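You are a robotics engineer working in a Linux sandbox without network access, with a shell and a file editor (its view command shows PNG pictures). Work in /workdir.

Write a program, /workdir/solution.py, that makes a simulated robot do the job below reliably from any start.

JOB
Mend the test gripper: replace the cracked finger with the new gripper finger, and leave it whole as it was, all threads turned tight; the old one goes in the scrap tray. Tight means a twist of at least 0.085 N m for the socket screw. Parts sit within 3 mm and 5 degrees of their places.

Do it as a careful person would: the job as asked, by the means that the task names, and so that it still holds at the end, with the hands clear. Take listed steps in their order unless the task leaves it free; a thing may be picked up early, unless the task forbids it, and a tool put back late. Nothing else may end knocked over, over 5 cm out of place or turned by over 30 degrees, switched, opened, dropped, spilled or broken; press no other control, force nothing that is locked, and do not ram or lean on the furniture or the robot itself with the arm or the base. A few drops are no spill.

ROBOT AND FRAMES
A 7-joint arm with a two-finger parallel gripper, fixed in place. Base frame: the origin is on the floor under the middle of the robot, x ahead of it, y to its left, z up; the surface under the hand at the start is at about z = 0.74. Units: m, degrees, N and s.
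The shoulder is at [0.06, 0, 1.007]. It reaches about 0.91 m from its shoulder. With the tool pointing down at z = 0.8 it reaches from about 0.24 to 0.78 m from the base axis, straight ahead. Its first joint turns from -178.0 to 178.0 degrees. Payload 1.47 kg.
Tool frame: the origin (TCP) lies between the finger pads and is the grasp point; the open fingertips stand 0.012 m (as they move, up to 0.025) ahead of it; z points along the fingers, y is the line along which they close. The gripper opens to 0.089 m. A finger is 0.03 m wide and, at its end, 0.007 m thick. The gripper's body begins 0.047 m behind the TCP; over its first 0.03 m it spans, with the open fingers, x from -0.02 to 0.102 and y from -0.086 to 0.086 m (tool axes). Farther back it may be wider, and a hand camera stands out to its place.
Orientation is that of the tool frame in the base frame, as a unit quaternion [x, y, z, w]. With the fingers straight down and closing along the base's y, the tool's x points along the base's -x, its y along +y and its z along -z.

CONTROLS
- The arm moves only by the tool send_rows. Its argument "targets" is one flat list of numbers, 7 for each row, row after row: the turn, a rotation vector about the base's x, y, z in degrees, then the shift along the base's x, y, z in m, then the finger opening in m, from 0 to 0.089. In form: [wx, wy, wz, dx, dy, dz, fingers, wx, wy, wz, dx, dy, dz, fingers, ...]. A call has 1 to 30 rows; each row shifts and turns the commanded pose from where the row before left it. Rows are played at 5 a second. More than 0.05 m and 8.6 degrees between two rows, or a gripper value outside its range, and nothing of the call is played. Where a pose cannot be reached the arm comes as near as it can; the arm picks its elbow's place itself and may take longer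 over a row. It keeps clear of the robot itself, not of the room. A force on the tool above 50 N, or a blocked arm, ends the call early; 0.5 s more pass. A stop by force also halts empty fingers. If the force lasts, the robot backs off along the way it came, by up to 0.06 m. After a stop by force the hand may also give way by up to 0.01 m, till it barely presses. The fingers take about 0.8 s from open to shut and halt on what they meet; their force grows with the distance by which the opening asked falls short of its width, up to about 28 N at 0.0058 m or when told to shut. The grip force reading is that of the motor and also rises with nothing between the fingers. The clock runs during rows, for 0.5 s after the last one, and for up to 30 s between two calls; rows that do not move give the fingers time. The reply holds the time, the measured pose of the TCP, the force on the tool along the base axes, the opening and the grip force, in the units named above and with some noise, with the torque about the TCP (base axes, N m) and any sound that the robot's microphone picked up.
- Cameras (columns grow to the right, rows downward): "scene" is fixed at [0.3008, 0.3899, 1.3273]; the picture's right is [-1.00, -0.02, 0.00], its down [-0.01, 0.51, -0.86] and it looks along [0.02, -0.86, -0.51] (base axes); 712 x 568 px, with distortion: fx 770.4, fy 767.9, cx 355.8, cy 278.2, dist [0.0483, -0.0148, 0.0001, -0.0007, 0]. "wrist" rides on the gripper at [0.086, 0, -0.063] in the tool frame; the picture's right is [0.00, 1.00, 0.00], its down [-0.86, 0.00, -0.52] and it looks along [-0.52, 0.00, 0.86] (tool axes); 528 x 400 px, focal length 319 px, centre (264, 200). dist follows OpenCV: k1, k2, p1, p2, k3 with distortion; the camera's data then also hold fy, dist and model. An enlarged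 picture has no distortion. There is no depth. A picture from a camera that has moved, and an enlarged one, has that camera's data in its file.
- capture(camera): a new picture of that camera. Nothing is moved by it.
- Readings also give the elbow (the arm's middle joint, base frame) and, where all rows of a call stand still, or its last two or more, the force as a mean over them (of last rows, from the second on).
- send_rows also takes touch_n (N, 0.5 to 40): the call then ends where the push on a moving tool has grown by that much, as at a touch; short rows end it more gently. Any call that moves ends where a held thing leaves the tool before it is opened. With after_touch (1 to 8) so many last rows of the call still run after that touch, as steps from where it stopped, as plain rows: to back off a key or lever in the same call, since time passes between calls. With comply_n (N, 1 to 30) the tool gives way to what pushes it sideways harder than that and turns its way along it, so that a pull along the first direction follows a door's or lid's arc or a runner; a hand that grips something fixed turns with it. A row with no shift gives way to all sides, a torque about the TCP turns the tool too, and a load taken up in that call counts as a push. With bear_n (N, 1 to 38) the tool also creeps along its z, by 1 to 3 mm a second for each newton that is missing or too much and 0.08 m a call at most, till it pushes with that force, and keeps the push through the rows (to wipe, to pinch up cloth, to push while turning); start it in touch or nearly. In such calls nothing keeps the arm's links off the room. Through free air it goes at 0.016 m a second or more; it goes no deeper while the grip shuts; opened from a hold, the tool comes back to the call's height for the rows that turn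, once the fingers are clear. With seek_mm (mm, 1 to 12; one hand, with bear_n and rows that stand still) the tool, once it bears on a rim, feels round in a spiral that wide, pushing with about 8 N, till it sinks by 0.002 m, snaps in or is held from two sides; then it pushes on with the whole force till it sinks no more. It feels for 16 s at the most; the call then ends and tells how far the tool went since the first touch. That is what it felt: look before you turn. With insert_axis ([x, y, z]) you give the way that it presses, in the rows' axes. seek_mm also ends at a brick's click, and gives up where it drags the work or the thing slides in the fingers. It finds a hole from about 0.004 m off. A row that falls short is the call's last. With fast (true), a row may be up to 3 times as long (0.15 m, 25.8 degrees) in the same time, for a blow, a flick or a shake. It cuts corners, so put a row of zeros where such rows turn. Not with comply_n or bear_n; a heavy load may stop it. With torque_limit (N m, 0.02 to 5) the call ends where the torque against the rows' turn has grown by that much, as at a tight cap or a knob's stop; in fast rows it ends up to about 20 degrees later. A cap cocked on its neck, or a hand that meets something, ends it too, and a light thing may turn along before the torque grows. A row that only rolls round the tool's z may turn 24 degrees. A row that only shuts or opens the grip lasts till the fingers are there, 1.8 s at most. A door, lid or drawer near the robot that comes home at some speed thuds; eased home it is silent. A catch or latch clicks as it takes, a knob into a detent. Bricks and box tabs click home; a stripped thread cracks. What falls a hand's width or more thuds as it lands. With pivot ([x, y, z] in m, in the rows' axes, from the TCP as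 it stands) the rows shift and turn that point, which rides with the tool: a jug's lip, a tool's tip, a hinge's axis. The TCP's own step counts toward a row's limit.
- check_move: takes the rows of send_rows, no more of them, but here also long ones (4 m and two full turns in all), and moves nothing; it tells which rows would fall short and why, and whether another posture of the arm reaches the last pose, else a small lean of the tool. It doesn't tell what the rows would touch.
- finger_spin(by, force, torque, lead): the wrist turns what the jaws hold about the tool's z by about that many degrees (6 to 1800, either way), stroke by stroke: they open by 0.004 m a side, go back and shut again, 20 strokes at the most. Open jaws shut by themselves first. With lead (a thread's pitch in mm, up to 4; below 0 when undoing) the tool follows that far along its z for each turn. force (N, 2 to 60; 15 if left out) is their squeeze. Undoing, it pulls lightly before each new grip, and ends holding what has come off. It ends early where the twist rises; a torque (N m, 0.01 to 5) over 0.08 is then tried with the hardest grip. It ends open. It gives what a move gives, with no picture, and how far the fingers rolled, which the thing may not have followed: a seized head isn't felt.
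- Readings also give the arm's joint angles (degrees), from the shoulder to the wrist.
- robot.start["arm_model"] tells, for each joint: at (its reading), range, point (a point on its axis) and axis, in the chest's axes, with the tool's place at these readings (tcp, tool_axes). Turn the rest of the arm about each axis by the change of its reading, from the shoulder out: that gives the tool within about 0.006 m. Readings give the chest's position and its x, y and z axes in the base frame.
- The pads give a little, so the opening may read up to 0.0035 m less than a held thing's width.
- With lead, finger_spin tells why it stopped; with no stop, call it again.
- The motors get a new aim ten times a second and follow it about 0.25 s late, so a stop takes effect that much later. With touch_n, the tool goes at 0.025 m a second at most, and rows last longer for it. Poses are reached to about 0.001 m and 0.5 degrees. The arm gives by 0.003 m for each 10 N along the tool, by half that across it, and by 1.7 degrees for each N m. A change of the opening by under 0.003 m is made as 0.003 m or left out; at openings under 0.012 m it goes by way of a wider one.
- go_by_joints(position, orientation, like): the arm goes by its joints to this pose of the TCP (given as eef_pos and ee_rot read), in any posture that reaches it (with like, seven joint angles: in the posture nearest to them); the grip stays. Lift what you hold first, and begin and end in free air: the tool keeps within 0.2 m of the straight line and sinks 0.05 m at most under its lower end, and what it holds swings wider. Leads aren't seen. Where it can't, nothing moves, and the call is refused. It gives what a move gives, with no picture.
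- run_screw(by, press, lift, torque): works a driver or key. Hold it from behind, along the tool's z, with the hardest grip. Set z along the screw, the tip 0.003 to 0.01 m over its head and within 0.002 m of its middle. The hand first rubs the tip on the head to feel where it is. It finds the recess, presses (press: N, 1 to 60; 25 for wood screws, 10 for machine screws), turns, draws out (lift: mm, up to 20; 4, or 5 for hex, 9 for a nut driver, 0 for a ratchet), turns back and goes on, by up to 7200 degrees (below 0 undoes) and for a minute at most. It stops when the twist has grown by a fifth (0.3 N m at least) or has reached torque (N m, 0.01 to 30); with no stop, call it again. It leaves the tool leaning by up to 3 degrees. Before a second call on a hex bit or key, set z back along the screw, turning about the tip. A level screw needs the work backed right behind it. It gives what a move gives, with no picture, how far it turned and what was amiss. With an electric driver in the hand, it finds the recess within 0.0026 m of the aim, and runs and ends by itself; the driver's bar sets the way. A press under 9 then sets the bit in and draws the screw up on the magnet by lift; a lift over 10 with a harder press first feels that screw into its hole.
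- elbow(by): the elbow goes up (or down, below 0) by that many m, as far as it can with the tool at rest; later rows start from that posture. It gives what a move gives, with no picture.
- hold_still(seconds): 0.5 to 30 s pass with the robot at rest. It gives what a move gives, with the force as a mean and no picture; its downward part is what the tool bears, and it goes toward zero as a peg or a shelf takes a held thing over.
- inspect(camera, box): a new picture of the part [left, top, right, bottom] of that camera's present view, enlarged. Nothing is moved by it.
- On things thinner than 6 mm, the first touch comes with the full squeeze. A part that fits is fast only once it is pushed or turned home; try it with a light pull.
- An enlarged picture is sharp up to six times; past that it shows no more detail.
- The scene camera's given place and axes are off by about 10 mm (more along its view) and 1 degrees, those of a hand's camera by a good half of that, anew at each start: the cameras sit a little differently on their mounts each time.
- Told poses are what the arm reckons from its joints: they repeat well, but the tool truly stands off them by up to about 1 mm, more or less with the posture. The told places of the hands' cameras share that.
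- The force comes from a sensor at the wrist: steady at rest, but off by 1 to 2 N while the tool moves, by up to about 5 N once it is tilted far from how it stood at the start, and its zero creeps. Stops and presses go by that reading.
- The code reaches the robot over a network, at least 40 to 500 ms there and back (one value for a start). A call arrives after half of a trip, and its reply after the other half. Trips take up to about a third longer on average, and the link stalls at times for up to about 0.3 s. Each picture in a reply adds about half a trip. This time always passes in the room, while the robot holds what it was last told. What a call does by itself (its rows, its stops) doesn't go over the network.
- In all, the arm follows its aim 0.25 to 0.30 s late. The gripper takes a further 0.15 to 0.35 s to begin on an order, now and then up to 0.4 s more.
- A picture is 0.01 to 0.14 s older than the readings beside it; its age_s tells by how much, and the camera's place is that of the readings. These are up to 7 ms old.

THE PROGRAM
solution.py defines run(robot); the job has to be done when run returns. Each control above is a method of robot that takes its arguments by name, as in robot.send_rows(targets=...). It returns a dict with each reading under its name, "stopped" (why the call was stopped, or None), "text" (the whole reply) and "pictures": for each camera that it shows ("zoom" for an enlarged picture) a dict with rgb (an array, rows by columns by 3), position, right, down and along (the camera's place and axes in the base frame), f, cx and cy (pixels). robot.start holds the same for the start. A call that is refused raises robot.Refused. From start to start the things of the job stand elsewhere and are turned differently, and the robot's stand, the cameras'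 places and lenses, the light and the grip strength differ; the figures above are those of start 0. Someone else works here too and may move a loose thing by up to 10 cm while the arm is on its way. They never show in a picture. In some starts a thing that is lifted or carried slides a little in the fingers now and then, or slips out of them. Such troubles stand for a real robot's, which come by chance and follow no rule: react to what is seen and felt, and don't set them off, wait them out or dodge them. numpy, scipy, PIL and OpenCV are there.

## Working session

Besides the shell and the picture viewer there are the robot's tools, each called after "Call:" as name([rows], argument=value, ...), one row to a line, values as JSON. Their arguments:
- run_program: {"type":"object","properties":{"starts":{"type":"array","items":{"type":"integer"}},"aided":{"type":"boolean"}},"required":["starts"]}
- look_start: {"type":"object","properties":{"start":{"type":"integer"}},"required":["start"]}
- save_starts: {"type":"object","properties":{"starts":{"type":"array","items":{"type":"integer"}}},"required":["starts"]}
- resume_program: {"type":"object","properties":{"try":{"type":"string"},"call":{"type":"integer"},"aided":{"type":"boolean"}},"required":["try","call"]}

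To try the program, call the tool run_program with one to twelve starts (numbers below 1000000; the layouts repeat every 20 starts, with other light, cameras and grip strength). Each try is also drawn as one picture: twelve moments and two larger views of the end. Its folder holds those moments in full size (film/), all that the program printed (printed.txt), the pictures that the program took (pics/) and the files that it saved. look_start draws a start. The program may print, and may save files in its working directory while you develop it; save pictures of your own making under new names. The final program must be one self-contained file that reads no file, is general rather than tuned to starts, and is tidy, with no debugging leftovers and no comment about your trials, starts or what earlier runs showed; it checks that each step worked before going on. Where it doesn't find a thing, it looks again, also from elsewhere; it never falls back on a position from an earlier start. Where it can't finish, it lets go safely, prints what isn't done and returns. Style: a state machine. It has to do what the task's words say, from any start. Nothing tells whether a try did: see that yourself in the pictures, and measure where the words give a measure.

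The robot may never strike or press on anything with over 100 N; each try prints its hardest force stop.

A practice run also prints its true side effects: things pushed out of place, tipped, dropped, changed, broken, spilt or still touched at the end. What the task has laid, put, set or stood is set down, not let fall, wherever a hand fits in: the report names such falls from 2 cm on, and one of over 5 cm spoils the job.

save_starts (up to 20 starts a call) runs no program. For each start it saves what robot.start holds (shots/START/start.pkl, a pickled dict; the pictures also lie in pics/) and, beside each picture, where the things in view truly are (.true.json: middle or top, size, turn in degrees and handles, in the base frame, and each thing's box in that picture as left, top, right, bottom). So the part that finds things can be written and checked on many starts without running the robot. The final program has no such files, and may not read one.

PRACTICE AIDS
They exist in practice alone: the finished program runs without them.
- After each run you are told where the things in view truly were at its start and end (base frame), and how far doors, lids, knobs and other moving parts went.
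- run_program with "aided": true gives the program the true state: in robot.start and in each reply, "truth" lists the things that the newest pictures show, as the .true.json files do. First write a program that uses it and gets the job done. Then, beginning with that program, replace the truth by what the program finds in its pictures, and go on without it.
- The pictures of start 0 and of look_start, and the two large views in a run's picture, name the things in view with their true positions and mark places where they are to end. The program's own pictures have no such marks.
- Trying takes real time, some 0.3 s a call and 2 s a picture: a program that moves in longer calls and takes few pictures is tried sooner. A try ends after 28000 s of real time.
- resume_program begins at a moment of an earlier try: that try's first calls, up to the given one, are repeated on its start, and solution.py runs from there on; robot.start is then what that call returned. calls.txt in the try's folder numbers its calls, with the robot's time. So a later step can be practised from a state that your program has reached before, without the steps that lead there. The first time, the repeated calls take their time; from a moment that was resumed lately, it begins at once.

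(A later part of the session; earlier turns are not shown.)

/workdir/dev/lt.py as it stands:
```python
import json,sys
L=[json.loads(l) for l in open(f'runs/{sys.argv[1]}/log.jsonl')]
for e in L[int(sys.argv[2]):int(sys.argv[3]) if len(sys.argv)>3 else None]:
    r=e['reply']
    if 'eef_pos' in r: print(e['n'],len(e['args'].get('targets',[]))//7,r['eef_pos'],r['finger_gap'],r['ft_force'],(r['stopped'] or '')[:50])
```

```bash
cd /workdir; cat src/j_job.py
```

```text
# ---------------------------------------------------------------- the job

# Where the lettering is in the tool frame, and the tool's heading (from straight out) and pitch.
CALIBRATION_VIEWS = (((0.04, 0, 0.12), 0, 10), ((0.04, 0.06, 0.12), 0, 10), ((0.04, -0.06, 0.12), 0, 10),
                     ((0, 0, 0.11), 85, 25), ((0, 0, 0.10), 85, 0), ((0, 0, 0.05), 0, 0),
                     ((0, 0, 0.09), -85, 0), ((0.04, 0.02, 0.11), -85, 25))
# How a finger may have slid and turned between the pads.
FINGER_SLIDES = [Pose([x, 0, z], turn([0, 1, 0], angle))
                 for x, z, angle in product((-0.003, 0, 0.003), (0, 0.004, 0.008), (0, -6, 6))]
SHORT = 0.0025      # the new finger is set down this far from the channel's end stop


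class Job(Workplace):
    """The state machine. Each state is a method that returns the next one; plan picks it from how things stand."""

    def run(self):
        state, troubles = self.find_gripper, Counter()
        for _ in range(400):
            name = state.__name__
            try:
                state = state()
                if name != "plan":
                    troubles[name] = self.misses = 0
            except (Trouble, self.robot.Refused, ValueError) as trouble:
                print(f"{name}: {trouble}")
                if isinstance(trouble, Dropped):
                    self.note_drop()
                troubles[name] += 4 if isinstance(trouble, Bumped) else 1
                self.misses += 1
                state = None if troubles[name] > 9 else self.plan if self.old.pose else state
            if state is None:
                break
        self.clear_hand()
        print("\n".join(f"not done: {what}" for what in self.left_to_do()) or "done")

    def note_drop(self):
        thing = self.held
        thing.lose(self.held_pose().p)
        if thing.fall is SCREW_FALL:
            thing.place = "slipped"
        self.held = self.arm.held_width = None

    def plan(self):
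        if self.held and self.misses % 5 == 4:
            return self.put_down
        if self.held is self.key:
            if self.arm.held_width == HANDLE_WIDTH and self.misses < 2 and self.screws_that_are("seated", "started"):
                return self.undo if self.screws_that_are("seated") else self.tighten
            return self.stow_key
        if self.held:
            return {self.old: self.scrap_old, self.new: self.fit_new}.get(self.held, self.insert_screw)
        if self.first_that_is("slipped"):
            return self.empty_hand
        if abs(self.arm.upper_arm) > 45:
            return self.unwind
        if self.first_that_is("unknown"):
            return self.check_thing
        if self.first_that_is("astray"):
            return self.fetch_new if self.first_that_is("astray") is self.new else self.fetch_stray
        if self.new.place == "bench" and not self.handy(self.fitting(FINGER_WIDTH + PLAY, self.new), self.new.pose):
            return self.turn_new
        if self.screws_that_are("seated", "started"):
            return self.take_key
        if self.screws_that_are("free"):
            return self.take_screw
        if self.old.place == "channel":
            return self.take_old
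        return self.take_new if self.new.place == "bench" else self.finish

    def first_that_is(self, place):
        return first(self.things, lambda thing: thing.place == place)

    def left_to_do(self):
        goals = [(self.old, "tray", "is not in the scrap tray"), (self.new, "channel", "is not fitted"),
                 *((screw, "tight", "is not tight in the new finger") for screw in self.screws.values()),
                 (self.key, "block", "is not back in its block")]
        return [f"{thing.name} {words}" for thing, place, words in goals if thing.place != place]

    def unwind(self):
        high = Pose(self.frame(-0.03, -0.03, 0.25), tool_down(self.frame.yaw))
        self.spread(OPEN)
        self.arm.shift(max(0.0, high.p[2] - self.arm.pose.p[2]) * UP + (high.p - self.arm.pose.p) * [0.4, 0.4, 0])
        self.arm.unwind(high)
        return self.plan

    # ---- getting to know the bench

    def find_gripper(self):
        scene = View(self.robot.capture(camera="scene")["pictures"]["scene"])
        rough, score = search([scene], GRIPPER_MARKS, [0.3, 0], 0.8, 0.012)
        if score < 0.35:
            self.arm.unwind(Pose(turn(UP, 25) @ self.arm.pose.p, tool_down(self.arm.bearing(self.arm.pose.p) + 25)))
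            raise Trouble("the test gripper is not to be seen")
        self.arm.unwind(Pose(rough(-0.05, 0, 0.34), tool_down(rough.yaw)))
        self.arm.move(Pose(rough(-0.05, 0, 0.31), tool_down(rough.yaw, 28)))
        self.gripper.pose, score = search([self.look()], GRIPPER_MARKS, rough.p, 0.15, 0.006)
        if score < 0.45:
            raise Trouble("the test gripper is not where it seemed")
        self.leaflet.pose = self.frame
        return self.calibrate

    def calibrate(self):
        """Works out how the hand's camera sits, from views of the lettering on the test gripper."""
        lettering, views = Pose(self.frame(0.052, 0.034, 0.052), self.frame.R), []
        for ahead, yaw, pitch in CALIBRATION_VIEWS:
            self.travel(holding(lettering.p, ahead, self.arm.bearing(lettering.p) + yaw, pitch))
            views.append(self.look())
        self.eye.error, lettering, misfit = fit_mount(views, lettering)
        self.gripper.pose = Pose.flat(lettering(-0.052, -0.034, 0) * [1, 1, 0] + BENCH * UP, self.frame.yaw)
        if misfit > 0.0008:
            raise Trouble("the views of the lettering do not agree")
        return self.survey

    def survey(self):
        self.earlier = views = self.overview()
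        plate, share = self.fit_flat(views, self.gripper.shape, self.frame, 0.005)
        if share < 0.4:
            raise Trouble("the test gripper's plate cannot be made out")
        self.gripper.pose = Pose(self.frame.p, plate.R)
        for thing in (self.tray, self.block, self.new):
            self.find(thing, views)
        self.see_leaflet(views)
        hops = box((-0.003, 0, 0.003), (-0.003, 0, 0.003), [0])
        from_each_side = np.mean([[self.fit_screw(x, [view], hops, 2, 0.002).p for x in HOLES]
                                  for view in self.screw_views()], axis=1)
        middle = from_each_side.mean(0)
        self.eye.error[3:] += (middle - from_each_side[-1]) @ self.eye.pose.R
        self.gripper.pose = Pose([*middle[:2], BENCH], self.frame.R)
        self.old.pose = self.seat
        for x, screw in self.screws.items():
            screw.pose = self.screw_seat(x)
        return self.plan

    def screw_seat(self, x):
        return Pose(self.frame(x, 0, SEAT - SCREW_LENGTH - BENCH), self.frame.R)

    def screw_views(self):
        """Close views of the screws in the test gripper, from either side."""
        middle, views = self.frame(0, 0, SEAT - BENCH), []
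        for side in self.arm.sides():
            self.travel(holding(middle, (0, 0, 0.13), self.frame.yaw + 90 * side))
            views.append(self.look(middle, 0.06))
        return views

    def fit_screw(self, x, views, hops, axes, reach):
        """Fits a screw's head along the first two or all three axes, starting from some places near its seat."""
        places = [lambda d, hop=hop: self.screw_seat(x).shifted(hop + d @ np.eye(axes, 3)) for hop in hops]
        pose, share = fit_best(views, screw_shape()[:1], places, axes, reach)
        if share < 0.5:
            if self.old.pose:
                self.screws[x].lose()
            raise Trouble(f"{self.screws[x].name} cannot be made out")
        return pose

    def measure_screws(self):
        """Finds where the screws in the test gripper are; gives how far each stands above its seat."""
        views, present = self.screw_views(), self.screws_that_are("seated", "free", "started", "tight")
        for x in present:
            self.screws[x].pose = self.fit_screw(x, views, box([0], [0], np.linspace(0, FREE, 5)), 3, 0.0012)
        return {x: self.screws[x].pose.p[2] - self.screw_seat(x).p[2] for x in present}

    # ---- the key

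    def tipped(self, pose, hold, fits):
        """An upright pose of the key, tipped towards the robot by as little as lets a hold reach it, or None."""
        axis = turn(UP, self.arm.bearing(pose.p) - 90)[:, 0]
        poses = (Pose(pose.p, turn(axis, tilt) @ pose.R) for tilt in range(0, 13, 2))
        return first(poses, lambda pose: fits(pose * hold.inverse()))

    def stow_pose(self, hold):
        """An upright pose of the key in its block that a hold reaches, or None.

        Held by the handle, the key goes in as it stood; held by the shaft, as nearly so as the arm allows.
        """
        def swing(pose):
            return abs(wrap((pose * hold.inverse()).yaw - self.arm.bearing(rest.p)) + self.arm.wrist)

        def possible(pose):
            return (all(self.tipped(pose.shifted(z * UP), hold, fits) for z in (0.002, 0.016, 0.037, 0.045))
                    and first(handle_grips(pose, 0), lambda grip: fits(grip, grip.shifted(0.04 * UP))))

        fits, rest = self.fitting(HANDLE_WIDTH + PLAY, self.key), self.key_at_rest()
        skews = [0] if abs(hold.R[1, 1]) > 0.7 else sorted(range(90, -91, -15), key=abs)
        poses = [pose for skew in skews
                 for pose in sorted((Pose.flat(rest.p, rest.yaw + skew + flip) for flip in (0, 180)), key=swing)]
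        return first(poses, possible)

    def take_key(self):
        def grip():
            fits, grips = self.fitting(HANDLE_WIDTH + PLAY, self.key), handle_grips(self.key.pose, self.frame.yaw)
            return sure(first(grips, lambda pose: fits(pose, pose.shifted(0.05 * UP))))

        if self.screws_that_are("started") or any(screw.fumbles for screw in self.screws.values()):
            self.measure_screws()
        self.spread(OPEN)
        self.travel(grip().shifted(0.05 * UP))
        self.confirm(self.block, (0, 0, BLOCK_TOP), 0.15)
        self.see_standing_key(self.key_at_rest().p, BLOCK_TOP - KEY_REST)
        self.take(self.key, grip(), HANDLE_WIDTH)
        self.arm.shift(self.key.pose.R[:, 2] * 0.036, step=0.01)
        return self.plan

    def undo(self):
        return self.drive(UNDO, Driver.undo, "seated", "free")

    def tighten(self):
        return self.drive(DO_UP, Driver.do_up, "started", "tight")

    def drive(self, sense, run_through, before, after):
        driver = Driver(self, self.screws[self.screws_that_are(before)[0]], sense)
        driver.enter()
        if run_through(driver):
            driver.screw.place = after
        self.see_key_lean()
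        self.arm.shift(0.015 * UP, step=0.005)
        return self.plan

    def stow_key(self):
        def over(height):
            return sure(self.tipped(rest.shifted(height * UP), self.hold, fits))

        depth, by_handle = BLOCK_TOP - KEY_REST, self.arm.held_width == HANDLE_WIDTH
        rest, fits = sure(self.stow_pose(self.hold)), self.fitting(HANDLE_WIDTH + PLAY, self.key)
        if by_handle:
            self.travel(self.tool_for(over(0.045).shifted(-0.016 * self.block.pose.R[:, 0])))
            self.confirm(self.block, (0, 0, BLOCK_TOP), 0.15)
            self.see_held_key()
            rest = Pose(self.key_at_rest().p, rest.R)
        mouth = over(depth + HOVER).shifted(-HOVER * UP)
        self.travel(self.tool_for(mouth.shifted(HOVER * UP)))
        entered = self.sink(mouth, 0.007, 7 if by_handle and not self.misses else 19)
        if entered:
            aside = (self.held_pose().p - mouth.p) * [1, 1, 0]
            self.arm.move(*(self.tool_for(over(z).shifted(aside)) for z in (0.016, 0.002)), step=0.003, touch=5)
            entered = by_handle or self.held_pose().p[2] < mouth.p[2] - 0.01    # the shaft may slide in the pads
        if not entered:
            self.arm.shift(0.015 * UP)
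            if not by_handle:
                self.put_down()
            raise Trouble("the key did not go into its block")
        self.release(rest)
        return self.plan

    # ---- the screws

    def take_screw(self):
        self.glance()
        for x, rise in self.measure_screws().items():
            if rise < FREE * 0.3:
                self.screws[x].place = "seated"
                raise Trouble(f"{self.screws[x].name} is still in its thread")
        x = self.screws_that_are("free")[0]
        screw = self.screws[x]
        self.take(screw, screw_grip(self.seat, x).shifted((screw.pose.p - self.seat(x, 0, 0)) * [1, 1, 0]), HEAD_WIDTH)
        self.lift(0.016, "seated")
        return self.plan

    def hole_of(self, screw):
        return first(self.screws, lambda x: self.screws[x] is screw)

    def mouth_for(self, screw, hold):
        """The pose in which a screw enters its hole in the new finger from a hold, or None."""
        upright = hold.R[2, 2] < -0.999
        fits = self.fitting(HEAD_WIDTH, screw, *[self.new] * int(upright), room=ROOM / 2)
        ahead = self.new.pose.yaw - hold.inverse().yaw
        poses = [Pose.flat(self.new.pose(self.hole_of(screw), 0, TANG), ahead + skew)
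                 for skew in ((0, 180) if upright else sorted(range(-180, 180, 15), key=abs))]
        return first(poses, lambda pose: fits(*(pose.shifted(z * UP) * hold.inverse() for z in (-0.007, 0.03))))

    def insert_screw(self):
        screw, upright = self.held, self.hold.R[2, 2] < -0.999
        mouth = sure(self.mouth_for(screw, self.hold))
        aside = [self.tool_for(mouth.shifted(self.new.pose.R @ [-0.005, y, z]))
                 for z, y in product((0.024, 0.04), (-0.025, 0.025))]
        self.travel(first(aside, self.fitting(HEAD_WIDTH)) or aside[-1])
        self.confirm(self.new, (-0.02, 0, TANG), 0.13)
        self.see_held_screw(0.001 if upright and not self.misses else 0.008)
        mouth = sure(self.mouth_for(screw, self.hold))
        self.travel(self.tool_for(mouth.shifted((HOVER + 0.011) * UP)))
        if not self.sink(mouth, TANG, 7 if upright else 13):
            self.arm.shift(0.012 * UP)
            raise Trouble(f"{screw.name} did not go into the new finger")
        self.confirm(self.new, (-0.02, 0, TANG), 0.13, measure=False)
        self.release(mouth.shifted(-TANG * UP))
        return self.plan

    def see_held_screw(self, play):
        """Measures the held screw, starting from where its shank ends against the bench.

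        One camera cannot tell an offset from a slide; beyond `play` it is a slide.
        """
        view, corners = self.eye.look(self.held_pose().p, 0.04), self.hold(self.held.corners)
        end = corners[view.project(self.arm.pose(corners))[:, 1].argmin()] * [1, 0, 1]
        offsets = box(np.arange(-0.009, 0.009, 0.0001), (-0.001, 0, 0.001), [0]).reshape(-1, 3, 3)
        colours = cue(view.sample(self.arm.pose(end + offsets)), "steel")
        contrast = np.linalg.norm(colours - np.median(colours[-20:], (0, 1)), axis=-1).mean(1)
        offset = offsets[run_end(contrast - np.median(contrast[:30]) / 2), 1]
        seen = self.fit_held([view], [self.hold.shifted(offset)], (0.05, 20), 0.001)
< truncated lines 300-306 >
...  def take_old(self):
        self.glance()
        self.take(self.old, finger_grip(self.seat), FINGER_WIDTH)
        self.lift(0.015)
        return self.plan

    def tray_pose(self, hold):
        """A pose of the cracked finger in the tray that a hold reaches, or None."""
        fits = self.fitting(FINGER_WIDTH + SNUG, self.old)
        yaw = self.frame.yaw + wrap(self.tray.pose.yaw - self.frame.yaw, 180)
        poses = [self.old.lying(self.tray.pose(0, 0, 0.003), yaw + flip, roll)
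                 for roll, flip in product((0, 90, 180, 270), (0, 180))]
        poses.sort(key=lambda pose: abs(wrap((pose * hold.inverse()).yaw - self.frame.yaw)))
        return first(poses, lambda pose: abs((pose * hold.inverse()).R[2, 1]) < 0.3
                     and fits(*(pose.shifted(z * UP) * hold.inverse() for z in (0, 0.05))))

    def scrap_old(self):
        self.travel(self.tool_for(sure(self.tray_pose(self.hold)).shifted(0.045 * UP)))
        self.confirm(self.tray, (0, 0, 0.02), 0.25)
        self.lay(sure(self.tray_pose(self.hold)))
        return self.plan

    @staticmethod
    def handy(fits, finger):
        """Whether the new finger, lying so, can be given its screws, by a leaning hand too, and be picked up."""
        grips = [finger_grip(finger), finger_grip(finger).shifted(0.06 * UP), *(screw_grip(finger, x) for x in HOLES)]
        leaning = ([holding(finger(x, 0, 0.023), (-0.011, 0, 0.021), finger.yaw + skew, -17) for x in HOLES]
                   for skew in (0, -30, 30, -60, 60))
        return standing(finger, 5) and fits(*grips) and any(fits(*poses) for poses in leaning)

    def turn_new(self):
        """Lays the new finger where it is handy."""
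        grip, _, _ = sure(next(self.access(self.new)(finger_grips(self.new.pose)), None))
        self.travel(grip.shifted(0.05 * UP))
        self.confirm(self.new, (-0.03, 0, TANG), 0.17)
        fits = self.fitting(FINGER_WIDTH + PLAY, self.new)
        self.lay_anew(self.new, finger_grips(self.new.pose), partial(self.handy, fits))
        return self.plan

    def take_new(self):
        self.glance()
        self.travel(finger_grip(self.new.pose).shifted(0.06 * UP))
        self.confirm(self.new, (-0.03, 0, TANG), 0.17)
        self.take(self.new, finger_grip(self.new.pose), FINGER_WIDTH)
        self.lift(0.015)
        return self.plan

    def fit_new(self):
        self.new.shape = finger_shape("blue", HOLES, hang=FREE)
        self.travel(self.tool_for(Pose(self.seat(-0.01, -0.05, 0.02), self.seat.R)))
        views = [self.eye.look(), self.eye.look(self.held_pose().p, 0.09)]
        hold = self.fit_held(views, [slide * self.hold for slide in FINGER_SLIDES], (0.05, 0.05), 0.003)
        if np.abs(hold(self.new.corners) - self.hold(self.new.corners)).max() > 0.0025:
            self.hold = Pose(hold.p * [1, 0, 1], hold.R)
        above = Pose(self.seat(-SHORT, 0, FREE + HOVER), self.seat.R)
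        self.travel(self.tool_for(above))
        self.settle(above)
        self.press_home()
        return self.plan

    def press_home(self):
        """Lowers the held new finger short of the end stop, works it into its channel, slides it home and lets go."""
        self.arm.shift(-(FREE + HOVER + 0.006) * UP, step=0.003, touch=3)
        for push, sways in ((6, np.repeat([1, -1, -1, 1, 1, -1], 3)), (11, [0] * 6), (2, [0] * 8)):
            self.arm.press(push, np.outer(sways, 0.0006 * self.seat.R[:, 1]))
        if self.held_pose().p[2] > self.seat.p[2] + 0.012:
            self.arm.shift(0.01 * UP)
            raise Trouble("the new finger did not go into its channel")
        self.arm.shift(0.008 * self.seat.R[:, 0], step=0.001, touch=7)
        self.new.shape = finger_shape("blue", self.screws_that_are("new finger"))
        self.release(self.seat)

    # ---- checking what has been set down, and fetching what has fallen

    def check_thing(self):
        """Finds a thing that has left the hand, and names its place."""
        thing = self.first_that_is("unknown")
        self.locate(thing)
        name_place = {self.key: self.key_place, self.old: self.old_place, self.new: self.new_place}
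        thing.place = name_place.get(thing, self.screw_place)(thing)
        return self.plan

    def key_place(self, key):
        rest = self.key_at_rest()
        skew = wrap(key.pose.yaw - rest.yaw, 180)
        if standing(key.pose, 15) and np.linalg.norm(key.pose.p - rest.p) < 0.015 and abs(skew) < 20:
            key.pose = Pose.flat(rest.p, rest.yaw + skew)
            return "block"
        return "astray"

    def old_place(self, old):
        corners = self.tray.pose.local(old.pose(old.corners))
        return "tray" if np.all(np.abs(corners[:, :2]) < (0.078, 0.053)) and corners[:, 2].mean() < 0.025 else "astray"

    def new_place(self, new):
        """A finger that has been handled may have lost its screws, so those are checked next."""
        new.shape = finger_shape("blue")
        for x in self.screws_that_are("new finger"):
            self.screws[x].pose = new.pose * Pose.flat([x, 0, 0], 0)
            self.screws[x].lose()
        off_seat = new.pose(new.corners) - self.seat(new.corners)
        if np.abs(off_seat).max() < 0.0025 and off_seat[:, 2].max() < 0.0015:
            new.pose = self.seat
            return "channel"
        if standing(new.pose, 4) and new.pose.p[2] < BENCH + 0.0025:
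            new.pose = Pose.flat([*new.pose.p[:2], BENCH], new.pose.yaw)
            return "bench"
        return "astray"

    def screw_place(self, screw):
        def inside(finger):
            head = finger.pose.local(screw.pose(0, 0, SCREW_LENGTH - HEAD / 2))
            upright = finger.pose.R[:, 2] @ screw.pose.R[:, 2] > 0.9
            return upright and np.hypot(head[0] - x, head[1]) < 0.006 and head[2] < TANG + SCREW_LENGTH - HEAD - 0.001

        x = self.hole_of(screw)
        if self.old.place == "channel" and inside(self.old):
            return "free"
        if not inside(self.new):
            return "astray"
        if self.new.place == "channel":
            return "started"
        screw.pose, self.new.shape = None, finger_shape("blue", self.screws_that_are("new finger") + [x])
        return "new finger"

    def empty_hand(self):
        """A screw that has slipped may still lie on top of the shut pads, so they open close over a free spot."""
        screw = self.first_that_is("slipped")
        way_up, fits = self.way_up(screw), self.fitting(HEAD_WIDTH + SNUG, screw)
        spots = self.free_spots(screw, way_up)
        spots.sort(key=lambda spot: not way_up(screw.lying(*spot[:2], -spot[2])))
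        tools = (holding(point, (0, 0, FINGERTIP), yaw + side) for point, yaw, _ in spots for side in (90, -90))
        tool = sure(first(tools, fits))
        self.travel(tool.shifted(0.015 * UP))
        self.arm.shift(-0.02 * UP, step=0.003, touch=3)
        self.arm.shift(0.002 * UP)
        self.arm.open(HEAD_WIDTH + 0.003)
        self.robot.hold_still(seconds=1.0)
        self.arm.open(HEAD_WIDTH + SNUG)
        self.arm.shift(0.03 * UP)
        screw.lose(tool.p)
        return self.plan

    def way_up(self, thing):
        """Gives a function that finds for a stray thing's pose a grip from which it can go on to its place, or None."""
        grips, goal = {self.old: (finger_grips, self.tray_pose), self.key: (raising_key_grips, self.stow_pose)}.get(
            thing, (raising_screw_grips, partial(self.mouth_for, thing)))
        access = self.access(thing)
        return lambda pose: first(access(grips(pose)), lambda grip: goal(grip[0].inverse() * pose))

    def fetch_new(self):
        """Presses the new finger home if it is nearly in its channel, else lays it on the bench the right way up."""
        new, fits = self.new, self.fitting(FINGER_WIDTH + PLAY, self.new)
        askew = np.linalg.norm(turn_between(new.pose.R, self.seat.R))
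        if np.linalg.norm(new.pose.p - self.seat.p) < 0.007 and askew < 15:
            self.take(new, finger_grip(self.seat).shifted(0.003 * UP), FINGER_WIDTH)
            lifted = self.arm.aim.shifted(0.004 * UP)
            self.arm.move(lifted, lifted.shifted(-(SHORT + 0.001) * self.seat.R[:, 0]))
            self.press_home()
        elif standing(new.pose, 135):
            self.lay_anew(new, finger_grips(new.pose), partial(self.handy, fits))
        else:
            self.lay_anew(new, finger_grips(new.pose), lambda rest: standing(rest, 135) and fits(finger_grip(rest)))
        return self.plan

    def fetch_stray(self):
        """Picks up a thing that lies astray. If no grip on it is of use, it is first laid so that there is one."""
        thing = self.first_that_is("astray")
        if thing is self.key:
            self.face(self.block.pose(0, 0, BLOCK_TOP), self.arm.sides()[0])
            self.confirm(self.block, (0, 0, BLOCK_TOP), 0.15)
            if abs(thing.pose.R[2, 0]) > 0.85:
                return self.tip_key_over
        if thing is not self.old and not standing(thing.pose, 45):
            thing.pose = levelled(thing.pose)
        way_up = self.way_up(thing)
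        grip = way_up(thing.pose) if thing.fumbles < 2 else None
        if grip:
            self.take(thing, *grip)
            self.lift(0.015)
        else:
            thing.pose = thing.pose if thing is self.old else levelled(thing.pose)
            grips = {self.old: finger_grips, self.key: moving_key_grips}.get(thing, moving_screw_grips)
            self.lay_anew(thing, grips(thing.pose), way_up)
        return self.plan

    def lay_anew(self, thing, candidates, good):
        """Moves a thing to a free spot where it lies `good`. Each fumble passes over some of the grips.

        If no grip gets at it, it is pushed into the open, or else the new finger is taken out of its way.
        """
        def beside_it(finger):
            return np.linalg.norm(finger(FINGER_FALL.middle) - thing.pose(thing.fall.middle)) < 0.1

        grips, spots = list(self.access(thing, EASY_WAYS + TIGHT_WAYS)(candidates)), self.free_spots(thing, good)
        skip = 3 * thing.fumbles % max(1, len(grips))
        for grip in grips[skip:] + grips[:skip]:
            poses = self.laying(thing, grip[0].inverse() * thing.pose, grip[1], spots)
            if poses:
                self.take(thing, *grip)
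                self.lift(0.015)
                return self.lay(*poses)
        strokes = list(islice(self.strokes(thing, candidates), 8))
        if strokes or thing is self.new or self.new.place != "bench" or not beside_it(self.new.pose):
            self.push(thing, strokes)
            raise Trouble(f"{thing.name} had to be pushed into the open")
        fits = self.fitting(FINGER_WIDTH + PLAY, self.new)
        self.lay_anew(self.new, finger_grips(self.new.pose),
                      lambda rest: not beside_it(rest) and self.handy(fits, rest))

    def strokes(self, thing, grips):
        """Strokes (start, way) of the shut fingertips that push a thing to where one of some grips gets at it."""
        def leads_out(way):
            return (all(skyline.headroom(corners + share * way) > -0.002 for share in shares[2:])
                    and self.on_bench(corners + 2 * way)
                    and any(access([(pose.shifted(0.7 * way), width) for pose, width in grips])))

        corners = np.maximum(thing.pose(thing.corners), [-np.inf, -np.inf, BENCH])
        skyline, access = Skyline(self.others(thing), 0), self.access(thing)
        top = corners[corners[:, 2] > corners[:, 2].max() - 0.0015].mean(0)
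        fits, shares = self.fitting(SHUT, thing, room=ROOM / 2), np.linspace(0, 1, 9)
        ways = [length * turn(UP, yaw)[:, 0] for length, yaw in product((0.03, 0.06), range(0, 360, 15))]
        heights = [z for z in BENCH + np.array([0.002, 0.007, 0.016]) if z < top[2] - 0.0015]
        for z, way in product(heights, filter(leads_out, ways)):
            back = (((top - corners) @ unit(way)).max() + 0.01) * unit(way)
            way = back + way - 0.012 * unit(way)
            tools = (holding([*(top - back)[:2], z], (x, 0, FINGERTIP), heading(way) + side)
                     for x, side in product((0, -0.012, 0.012, -0.015, 0.015), (90, -90)))
            start = first(tools, lambda tool: fits(*(tool.shifted(share * way) for share in shares)))
            if start:
                yield start, way

    def tip_key_over(self):
        """Lays a key flat that stands on an end of its handle, if possible towards the middle of the bench."""
        key, fits = self.key.pose, self.fitting(SHUT, self.key)
        top = key(0.016 * np.sign(key.R[2, 0]), 0, KEY_LENGTH)
        ways = sorted((side * 0.036 * unit(key.R[:, 1] * [1, 1, 0]) for side in (1, -1)),
                      key=lambda way: np.linalg.norm(top + way - self.frame(-0.12, -0.1, 0)))
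        strokes = [(holding(top - way / 2, (0, 0, FINGERTIP), heading(way) + side, pitch), way)
                   for way, pitch, side in product(ways, ANY_PITCH, (90, -90))]
        self.push(self.key, [(start, way) for start, way in strokes if fits(start, start.shifted(way))])
        return self.plan

    def push(self, thing, strokes):
        """Makes one of some strokes (start, way) with the shut fingertips. Each fumble passes over some of them."""
        if not strokes:
            raise Trouble(f"the hand cannot get at {thing.name}")
        start, way = strokes[3 * thing.fumbles % len(strokes)]
        thing.fumbles += 1
        self.spread(SHUT)
        self.travel(start.shifted(0.025 * UP))
        self.arm.settle(start.shifted(0.02 * UP))
        self.arm.move(start, step=0.003, touch=3)
        self.arm.shift(way, step=0.003, touch=8)
        self.arm.shift(0.025 * UP)
        thing.lose(start.p + way)

    def put_down(self):
        """Lays the held thing on a free spot, from where it can be taken in a new hold."""
        if self.held.fall is SCREW_FALL:
            self.hold = levelled(self.hold, up=[1, 0, 0])
        self.lay(*sure(self.laying(self.held, self.hold, self.arm.held_width, self.free_spots(self.held))))
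        return self.plan

    # ---- the end

    def finish(self):
        for x, rise in self.measure_screws().items():
            if rise > 0.0012:
                self.screws[x].place = "started"
                raise Trouble(f"{self.screws[x].name} is not down on its seat")

    def clear_hand(self):
        """Sets down whatever the hand still holds, and raises it."""
        try:
            if self.held:
                self.put_down()
            self.arm.shift(0.03 * UP)
            if self.frame:
                self.travel(Pose(self.frame(-0.08, 0, 0.28), tool_down(self.frame.yaw)))
        except (Trouble, self.robot.Refused) as trouble:
            print(f"clear_hand: {trouble}")
            if self.held and not isinstance(trouble, Dropped):
                self.arm.shift(-0.2 * UP, step=0.005, touch=3)
                self.release(self.held_pose())


def run(robot):
    Job(robot).run()
```

```bash
cd /workdir; sed -n 330,420p runs/049_start17/notes.txt | cut -c1-150; python3 dev/lt.py 049_start17 372 392 | cut -c1-160
```

```text
[983 t2414]    probe 4.0
[984 t2416]    probe 4.0
[985 t2418]    probe 3.7
[986 t2420]    probe 3.9
[987 t2423]    probe 3.7
[988 t2425]    probe 3.4
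[989 t2428]    probe 3.3
[990 t2430]    probe 3.4
[991 t2432]    probe 3.1
[992 t2434]    probe 3.3
[993 t2437]    probe 3.1
[994 t2439]    probe 3.0
[995 t2442]    probe 2.9
[996 t2443] PUT_DOWN
[1001 t2457]    lay [10.0, -191.0, 8.0] y0
[1001 t2457] !! Trouble the key did not go into its block q1.00 s0.23
[1001 t2457] UNWIND
[1008 t2471] CHECK_THING
[1013 t2479]    locate the hex key mid [10.1, -139.6, 7.9] up [-0.0, -1.0, -0.01] y-0.0 q0.97
[1013 t2479]    key_place astray
[1013 t2479] FETCH_STRAY
[1015 t2482]    confirm the key's block [99.1, -149.4, 0.0] y-91.8 q1.00
[1021 t2492]    take the hex key hold [28.2, -0.0, 57.3] [-41.0, 0.0] pitch 45 
[1022 t2493] STOW_KEY
[1028 t2508]    probe -8.7
[1031 t2512] CHECK_THING
[1038 t2524]    locate the hex key mid [97.8, -175.9, 57.3] up [-0.0, -0.0, 1.0] y178.2 q0.99
[1038 t2524]    key_place block
[1038 t2524] TAKE_KEY
[1043 t2535]    measure_screws [[0.0, -0.6, 4.5], [0.1, -0.7, 4.4]]  yaw 0.40
[1045 t2539]    confirm the key's block [98.8, -149.6, 0.0] y-92.0 q0.94
[1046 t2539]    see_standing_key lean [-0.3, 0.2] s0.23 q1.00 true tilt None
[1051 t2546]    take the hex key hold [0.6, -0.0, 92.6] [-0.1, 0.0] pitch 0 
[1052 t2548] TIGHTEN
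[1056 t2554]    fit_held [0.2, 0.5, 92.4] was [0.6, -0.0, 92.6] lean [-0.0, -0.0] q1.00 
[1058 t2558]    gauge_key [0.2, 0.5, 97.4]
[1060 t2560]    aim [-12.7, -0.2, 48.5] q0.81
[1066 t2568]    swing -75 stiff False tip [0.1, -0.6, -4.0] F[0.2, 0.0, 2.9]
[1067 t2570]    swing -40 stiff False tip [-0.0, -0.6, -4.0] F[0.0, -1.1, 3.7]
[1068 t2576]    swing -184 stiff False tip [-0.4, -0.0, -4.5] F[-2.0, 0.8, 3.8]
[1072 t2582]    see_standing_key lean [-0.3, 0.2] s0.23 q0.96 true tilt None
[1075 t2588]    stroke stiff False turned 501 tip [-0.5, -0.3, -0.1] F[-1.7, -1.0, 3.5] T-0.01
[1079 t2595]    see_standing_key lean [-0.0, -0.1] s0.23 q0.93 true tilt None
[1082 t2602]    stroke stiff False turned 863 tip [-0.1, -0.3, -0.2] F[-1.3, -0.5, 3.1] T-0.01
[1086 t2609]    see_standing_key lean [-0.2, 0.1] s0.23 q0.96 true tilt None
[1089 t2616]    stroke stiff False turned 1225 tip [-0.2, 0.1, 0.1] F[-1.1, -1.1, 3.2] T0.01
[1093 t2622]    see_standing_key lean [-0.3, 0.7] s0.23 q1.00 true tilt None
[1096 t2629]    stroke stiff False turned 1407 tip [-1.0, -0.3, -0.1] F[-1.3, -0.9, 3.5] T-0.01
[1100 t2634]    see_standing_key lean [-0.0, 0.5] s0.23 q0.94 true tilt None
[1103 t2642]    stroke stiff False turned 1589 tip [-0.7, 0.1, 0.0] F[-2.0, -1.4, 3.6] T0.0
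[1107 t2647]    see_standing_key lean [-0.2, 0.3] s0.23 q0.94 true tilt None
[1110 t2653]    stroke stiff True turned 1682 tip [-0.0, -0.1, -0.3] F[-0.8, -0.8, 1.3] T-0.01
[1115 t2658]    do_up T0.0
[1116 t2658]    see_key_lean lean [-0.2, 0.0] 
[1117 t2659] TIGHTEN
[1121 t2668]    fit_held [0.2, 0.3, 95.0] was [0.0, 0.0, 94.9] lean [-0.2, 0.0] q1.00 
[1123 t2673]    gauge_key [0.2, 0.3, 94.9]
[1125 t2674]    aim [13.1, -0.3, 48.4] q0.88
[1128 t2680]    swing -75 stiff False tip [0.5, -0.0, -1.4] F[-1.5, 0.1, 3.6]
[1129 t2682]    swing -75 stiff False tip [-0.0, -0.4, -3.9] F[-1.7, -0.4, 5.2]
[1130 t2684]    swing -40 stiff False tip [-0.5, -0.5, -4.1] F[-1.9, -0.5, 5.3]
[1131 t2688]    swing -114 stiff False tip [-0.7, -0.1, -4.3] F[-1.6, 0.9, 4.1]
[1135 t2694]    see_standing_key lean [-0.3, 0.0] s0.23 q0.91 true tilt None
[1138 t2699]    stroke stiff False turned 501 tip [-0.6, -0.2, -0.2] F[-1.6, -1.1, 2.0] T0.0
[1142 t2706]    see_standing_key lean [-0.1, -0.1] s0.23 q0.90 true tilt None
[1145 t2714]    stroke stiff False turned 861 tip [-0.4, 0.1, -0.5] F[-1.0, -0.2, 3.2] T0.01
[1149 t2720]    see_standing_key lean [-0.3, 0.1] s0.23 q0.88 true tilt None
[1152 t2728]    stroke stiff False turned 1224 tip [-0.2, -0.0, -0.1] F[-0.5, -0.4, 3.0] T0.0
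[1156 t2733]    see_standing_key lean [-0.3, 0.5] s0.23 q0.96 true tilt None
[1159 t2741]    stroke stiff False turned 1406 tip [-0.9, -0.1, -0.3] F[-2.6, 0.2, 4.0] T0.0
[1163 t2746]    see_standing_key lean [-0.1, 0.3] s0.23 q0.90 true tilt None
[1166 t2753]    stroke stiff False turned 1587 tip [-0.3, 0.1, -0.4] F[-2.8, 0.4, 3.3] T0.01
[1170 t2759]    see_standing_key lean [-0.3, 0.8] s0.23 q0.92 true tilt None
[1173 t2765]    stroke stiff True turned 1714 tip [-0.5, -0.3, -0.4] F[-0.3, -0.3, 1.2] T-0.01
[1177 t2769]    do_up T0.0
[1178 t2769]    see_key_lean lean [-0.6, -0.0] 
[1179 t2770] STOW_KEY
[1181 t2773]    confirm the key's block [98.2, -149.3, 0.0] y-92.0 q1.00
[1183 t2773]    fit_held [0.7, 0.1, 93.0] was [1.0, 0.0, 93.1] lean [-0.5, -0.0] q0.99 
[1186 t2779]    probe -9.3
[1189 t2784] CHECK_THING
[1195 t2795]    locate the hex key mid [96.2, -177.5, 56.7] up [-0.02, -0.01, 1.0] y178.1 q0.99
[1195 t2795]    key_place block
[1195 t2795] FINISH
[1200 t2805]    measure_screws [[0.1, -0.4, 0.2], [0.1, -0.5, 0.4]]  yaw 0.40
[1200 t2805] CLEAR_HAND
373 18 [0.4408, -0.1636, 0.8852] 0.0888 [0.4, 0.0, 0.1] 
374 1 [0.4406, -0.1631, 0.8852] 0.0888 [0.1, 0.1, 0.1] 
376 15 [0.4756, 0.0171, 1.0507] 0.0888 [0.2, 0.1, -0.3] 
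378 11 [0.4774, -0.1531, 1.0507] 0.0888 [0.3, 0.4, 0.0] 
380 12 [0.4681, -0.1517, 0.9006] 0.0888 [0.1, 0.1, 0.0] 
382 18 [0.4747, -0.1359, 0.9012] 0.0888 [0.0, 0.1, -0.1] 
384 17 [0.4761, 0.0175, 1.0503] 0.0888 [0.2, 0.1, 0.1] 
386 11 [0.4774, -0.1534, 1.0505] 0.0888 [0.3, 0.4, 0.3] 
387 0 [0.4773, -0.153, 1.0504] 0.0888 [-0.1, 0.3, 0.2] 
389 13 [0.3571, -0.1567, 0.8757] 0.0888 [0.0, 0.2, -0.2] 
390 0 [0.3571, -0.1567, 0.8757] 0.0888 [-0.1, 0.3, 0.0] 
392 18 [0.3656, -0.1404, 0.8757] 0.0888 [0.1, 0.1, 0.1] 
```

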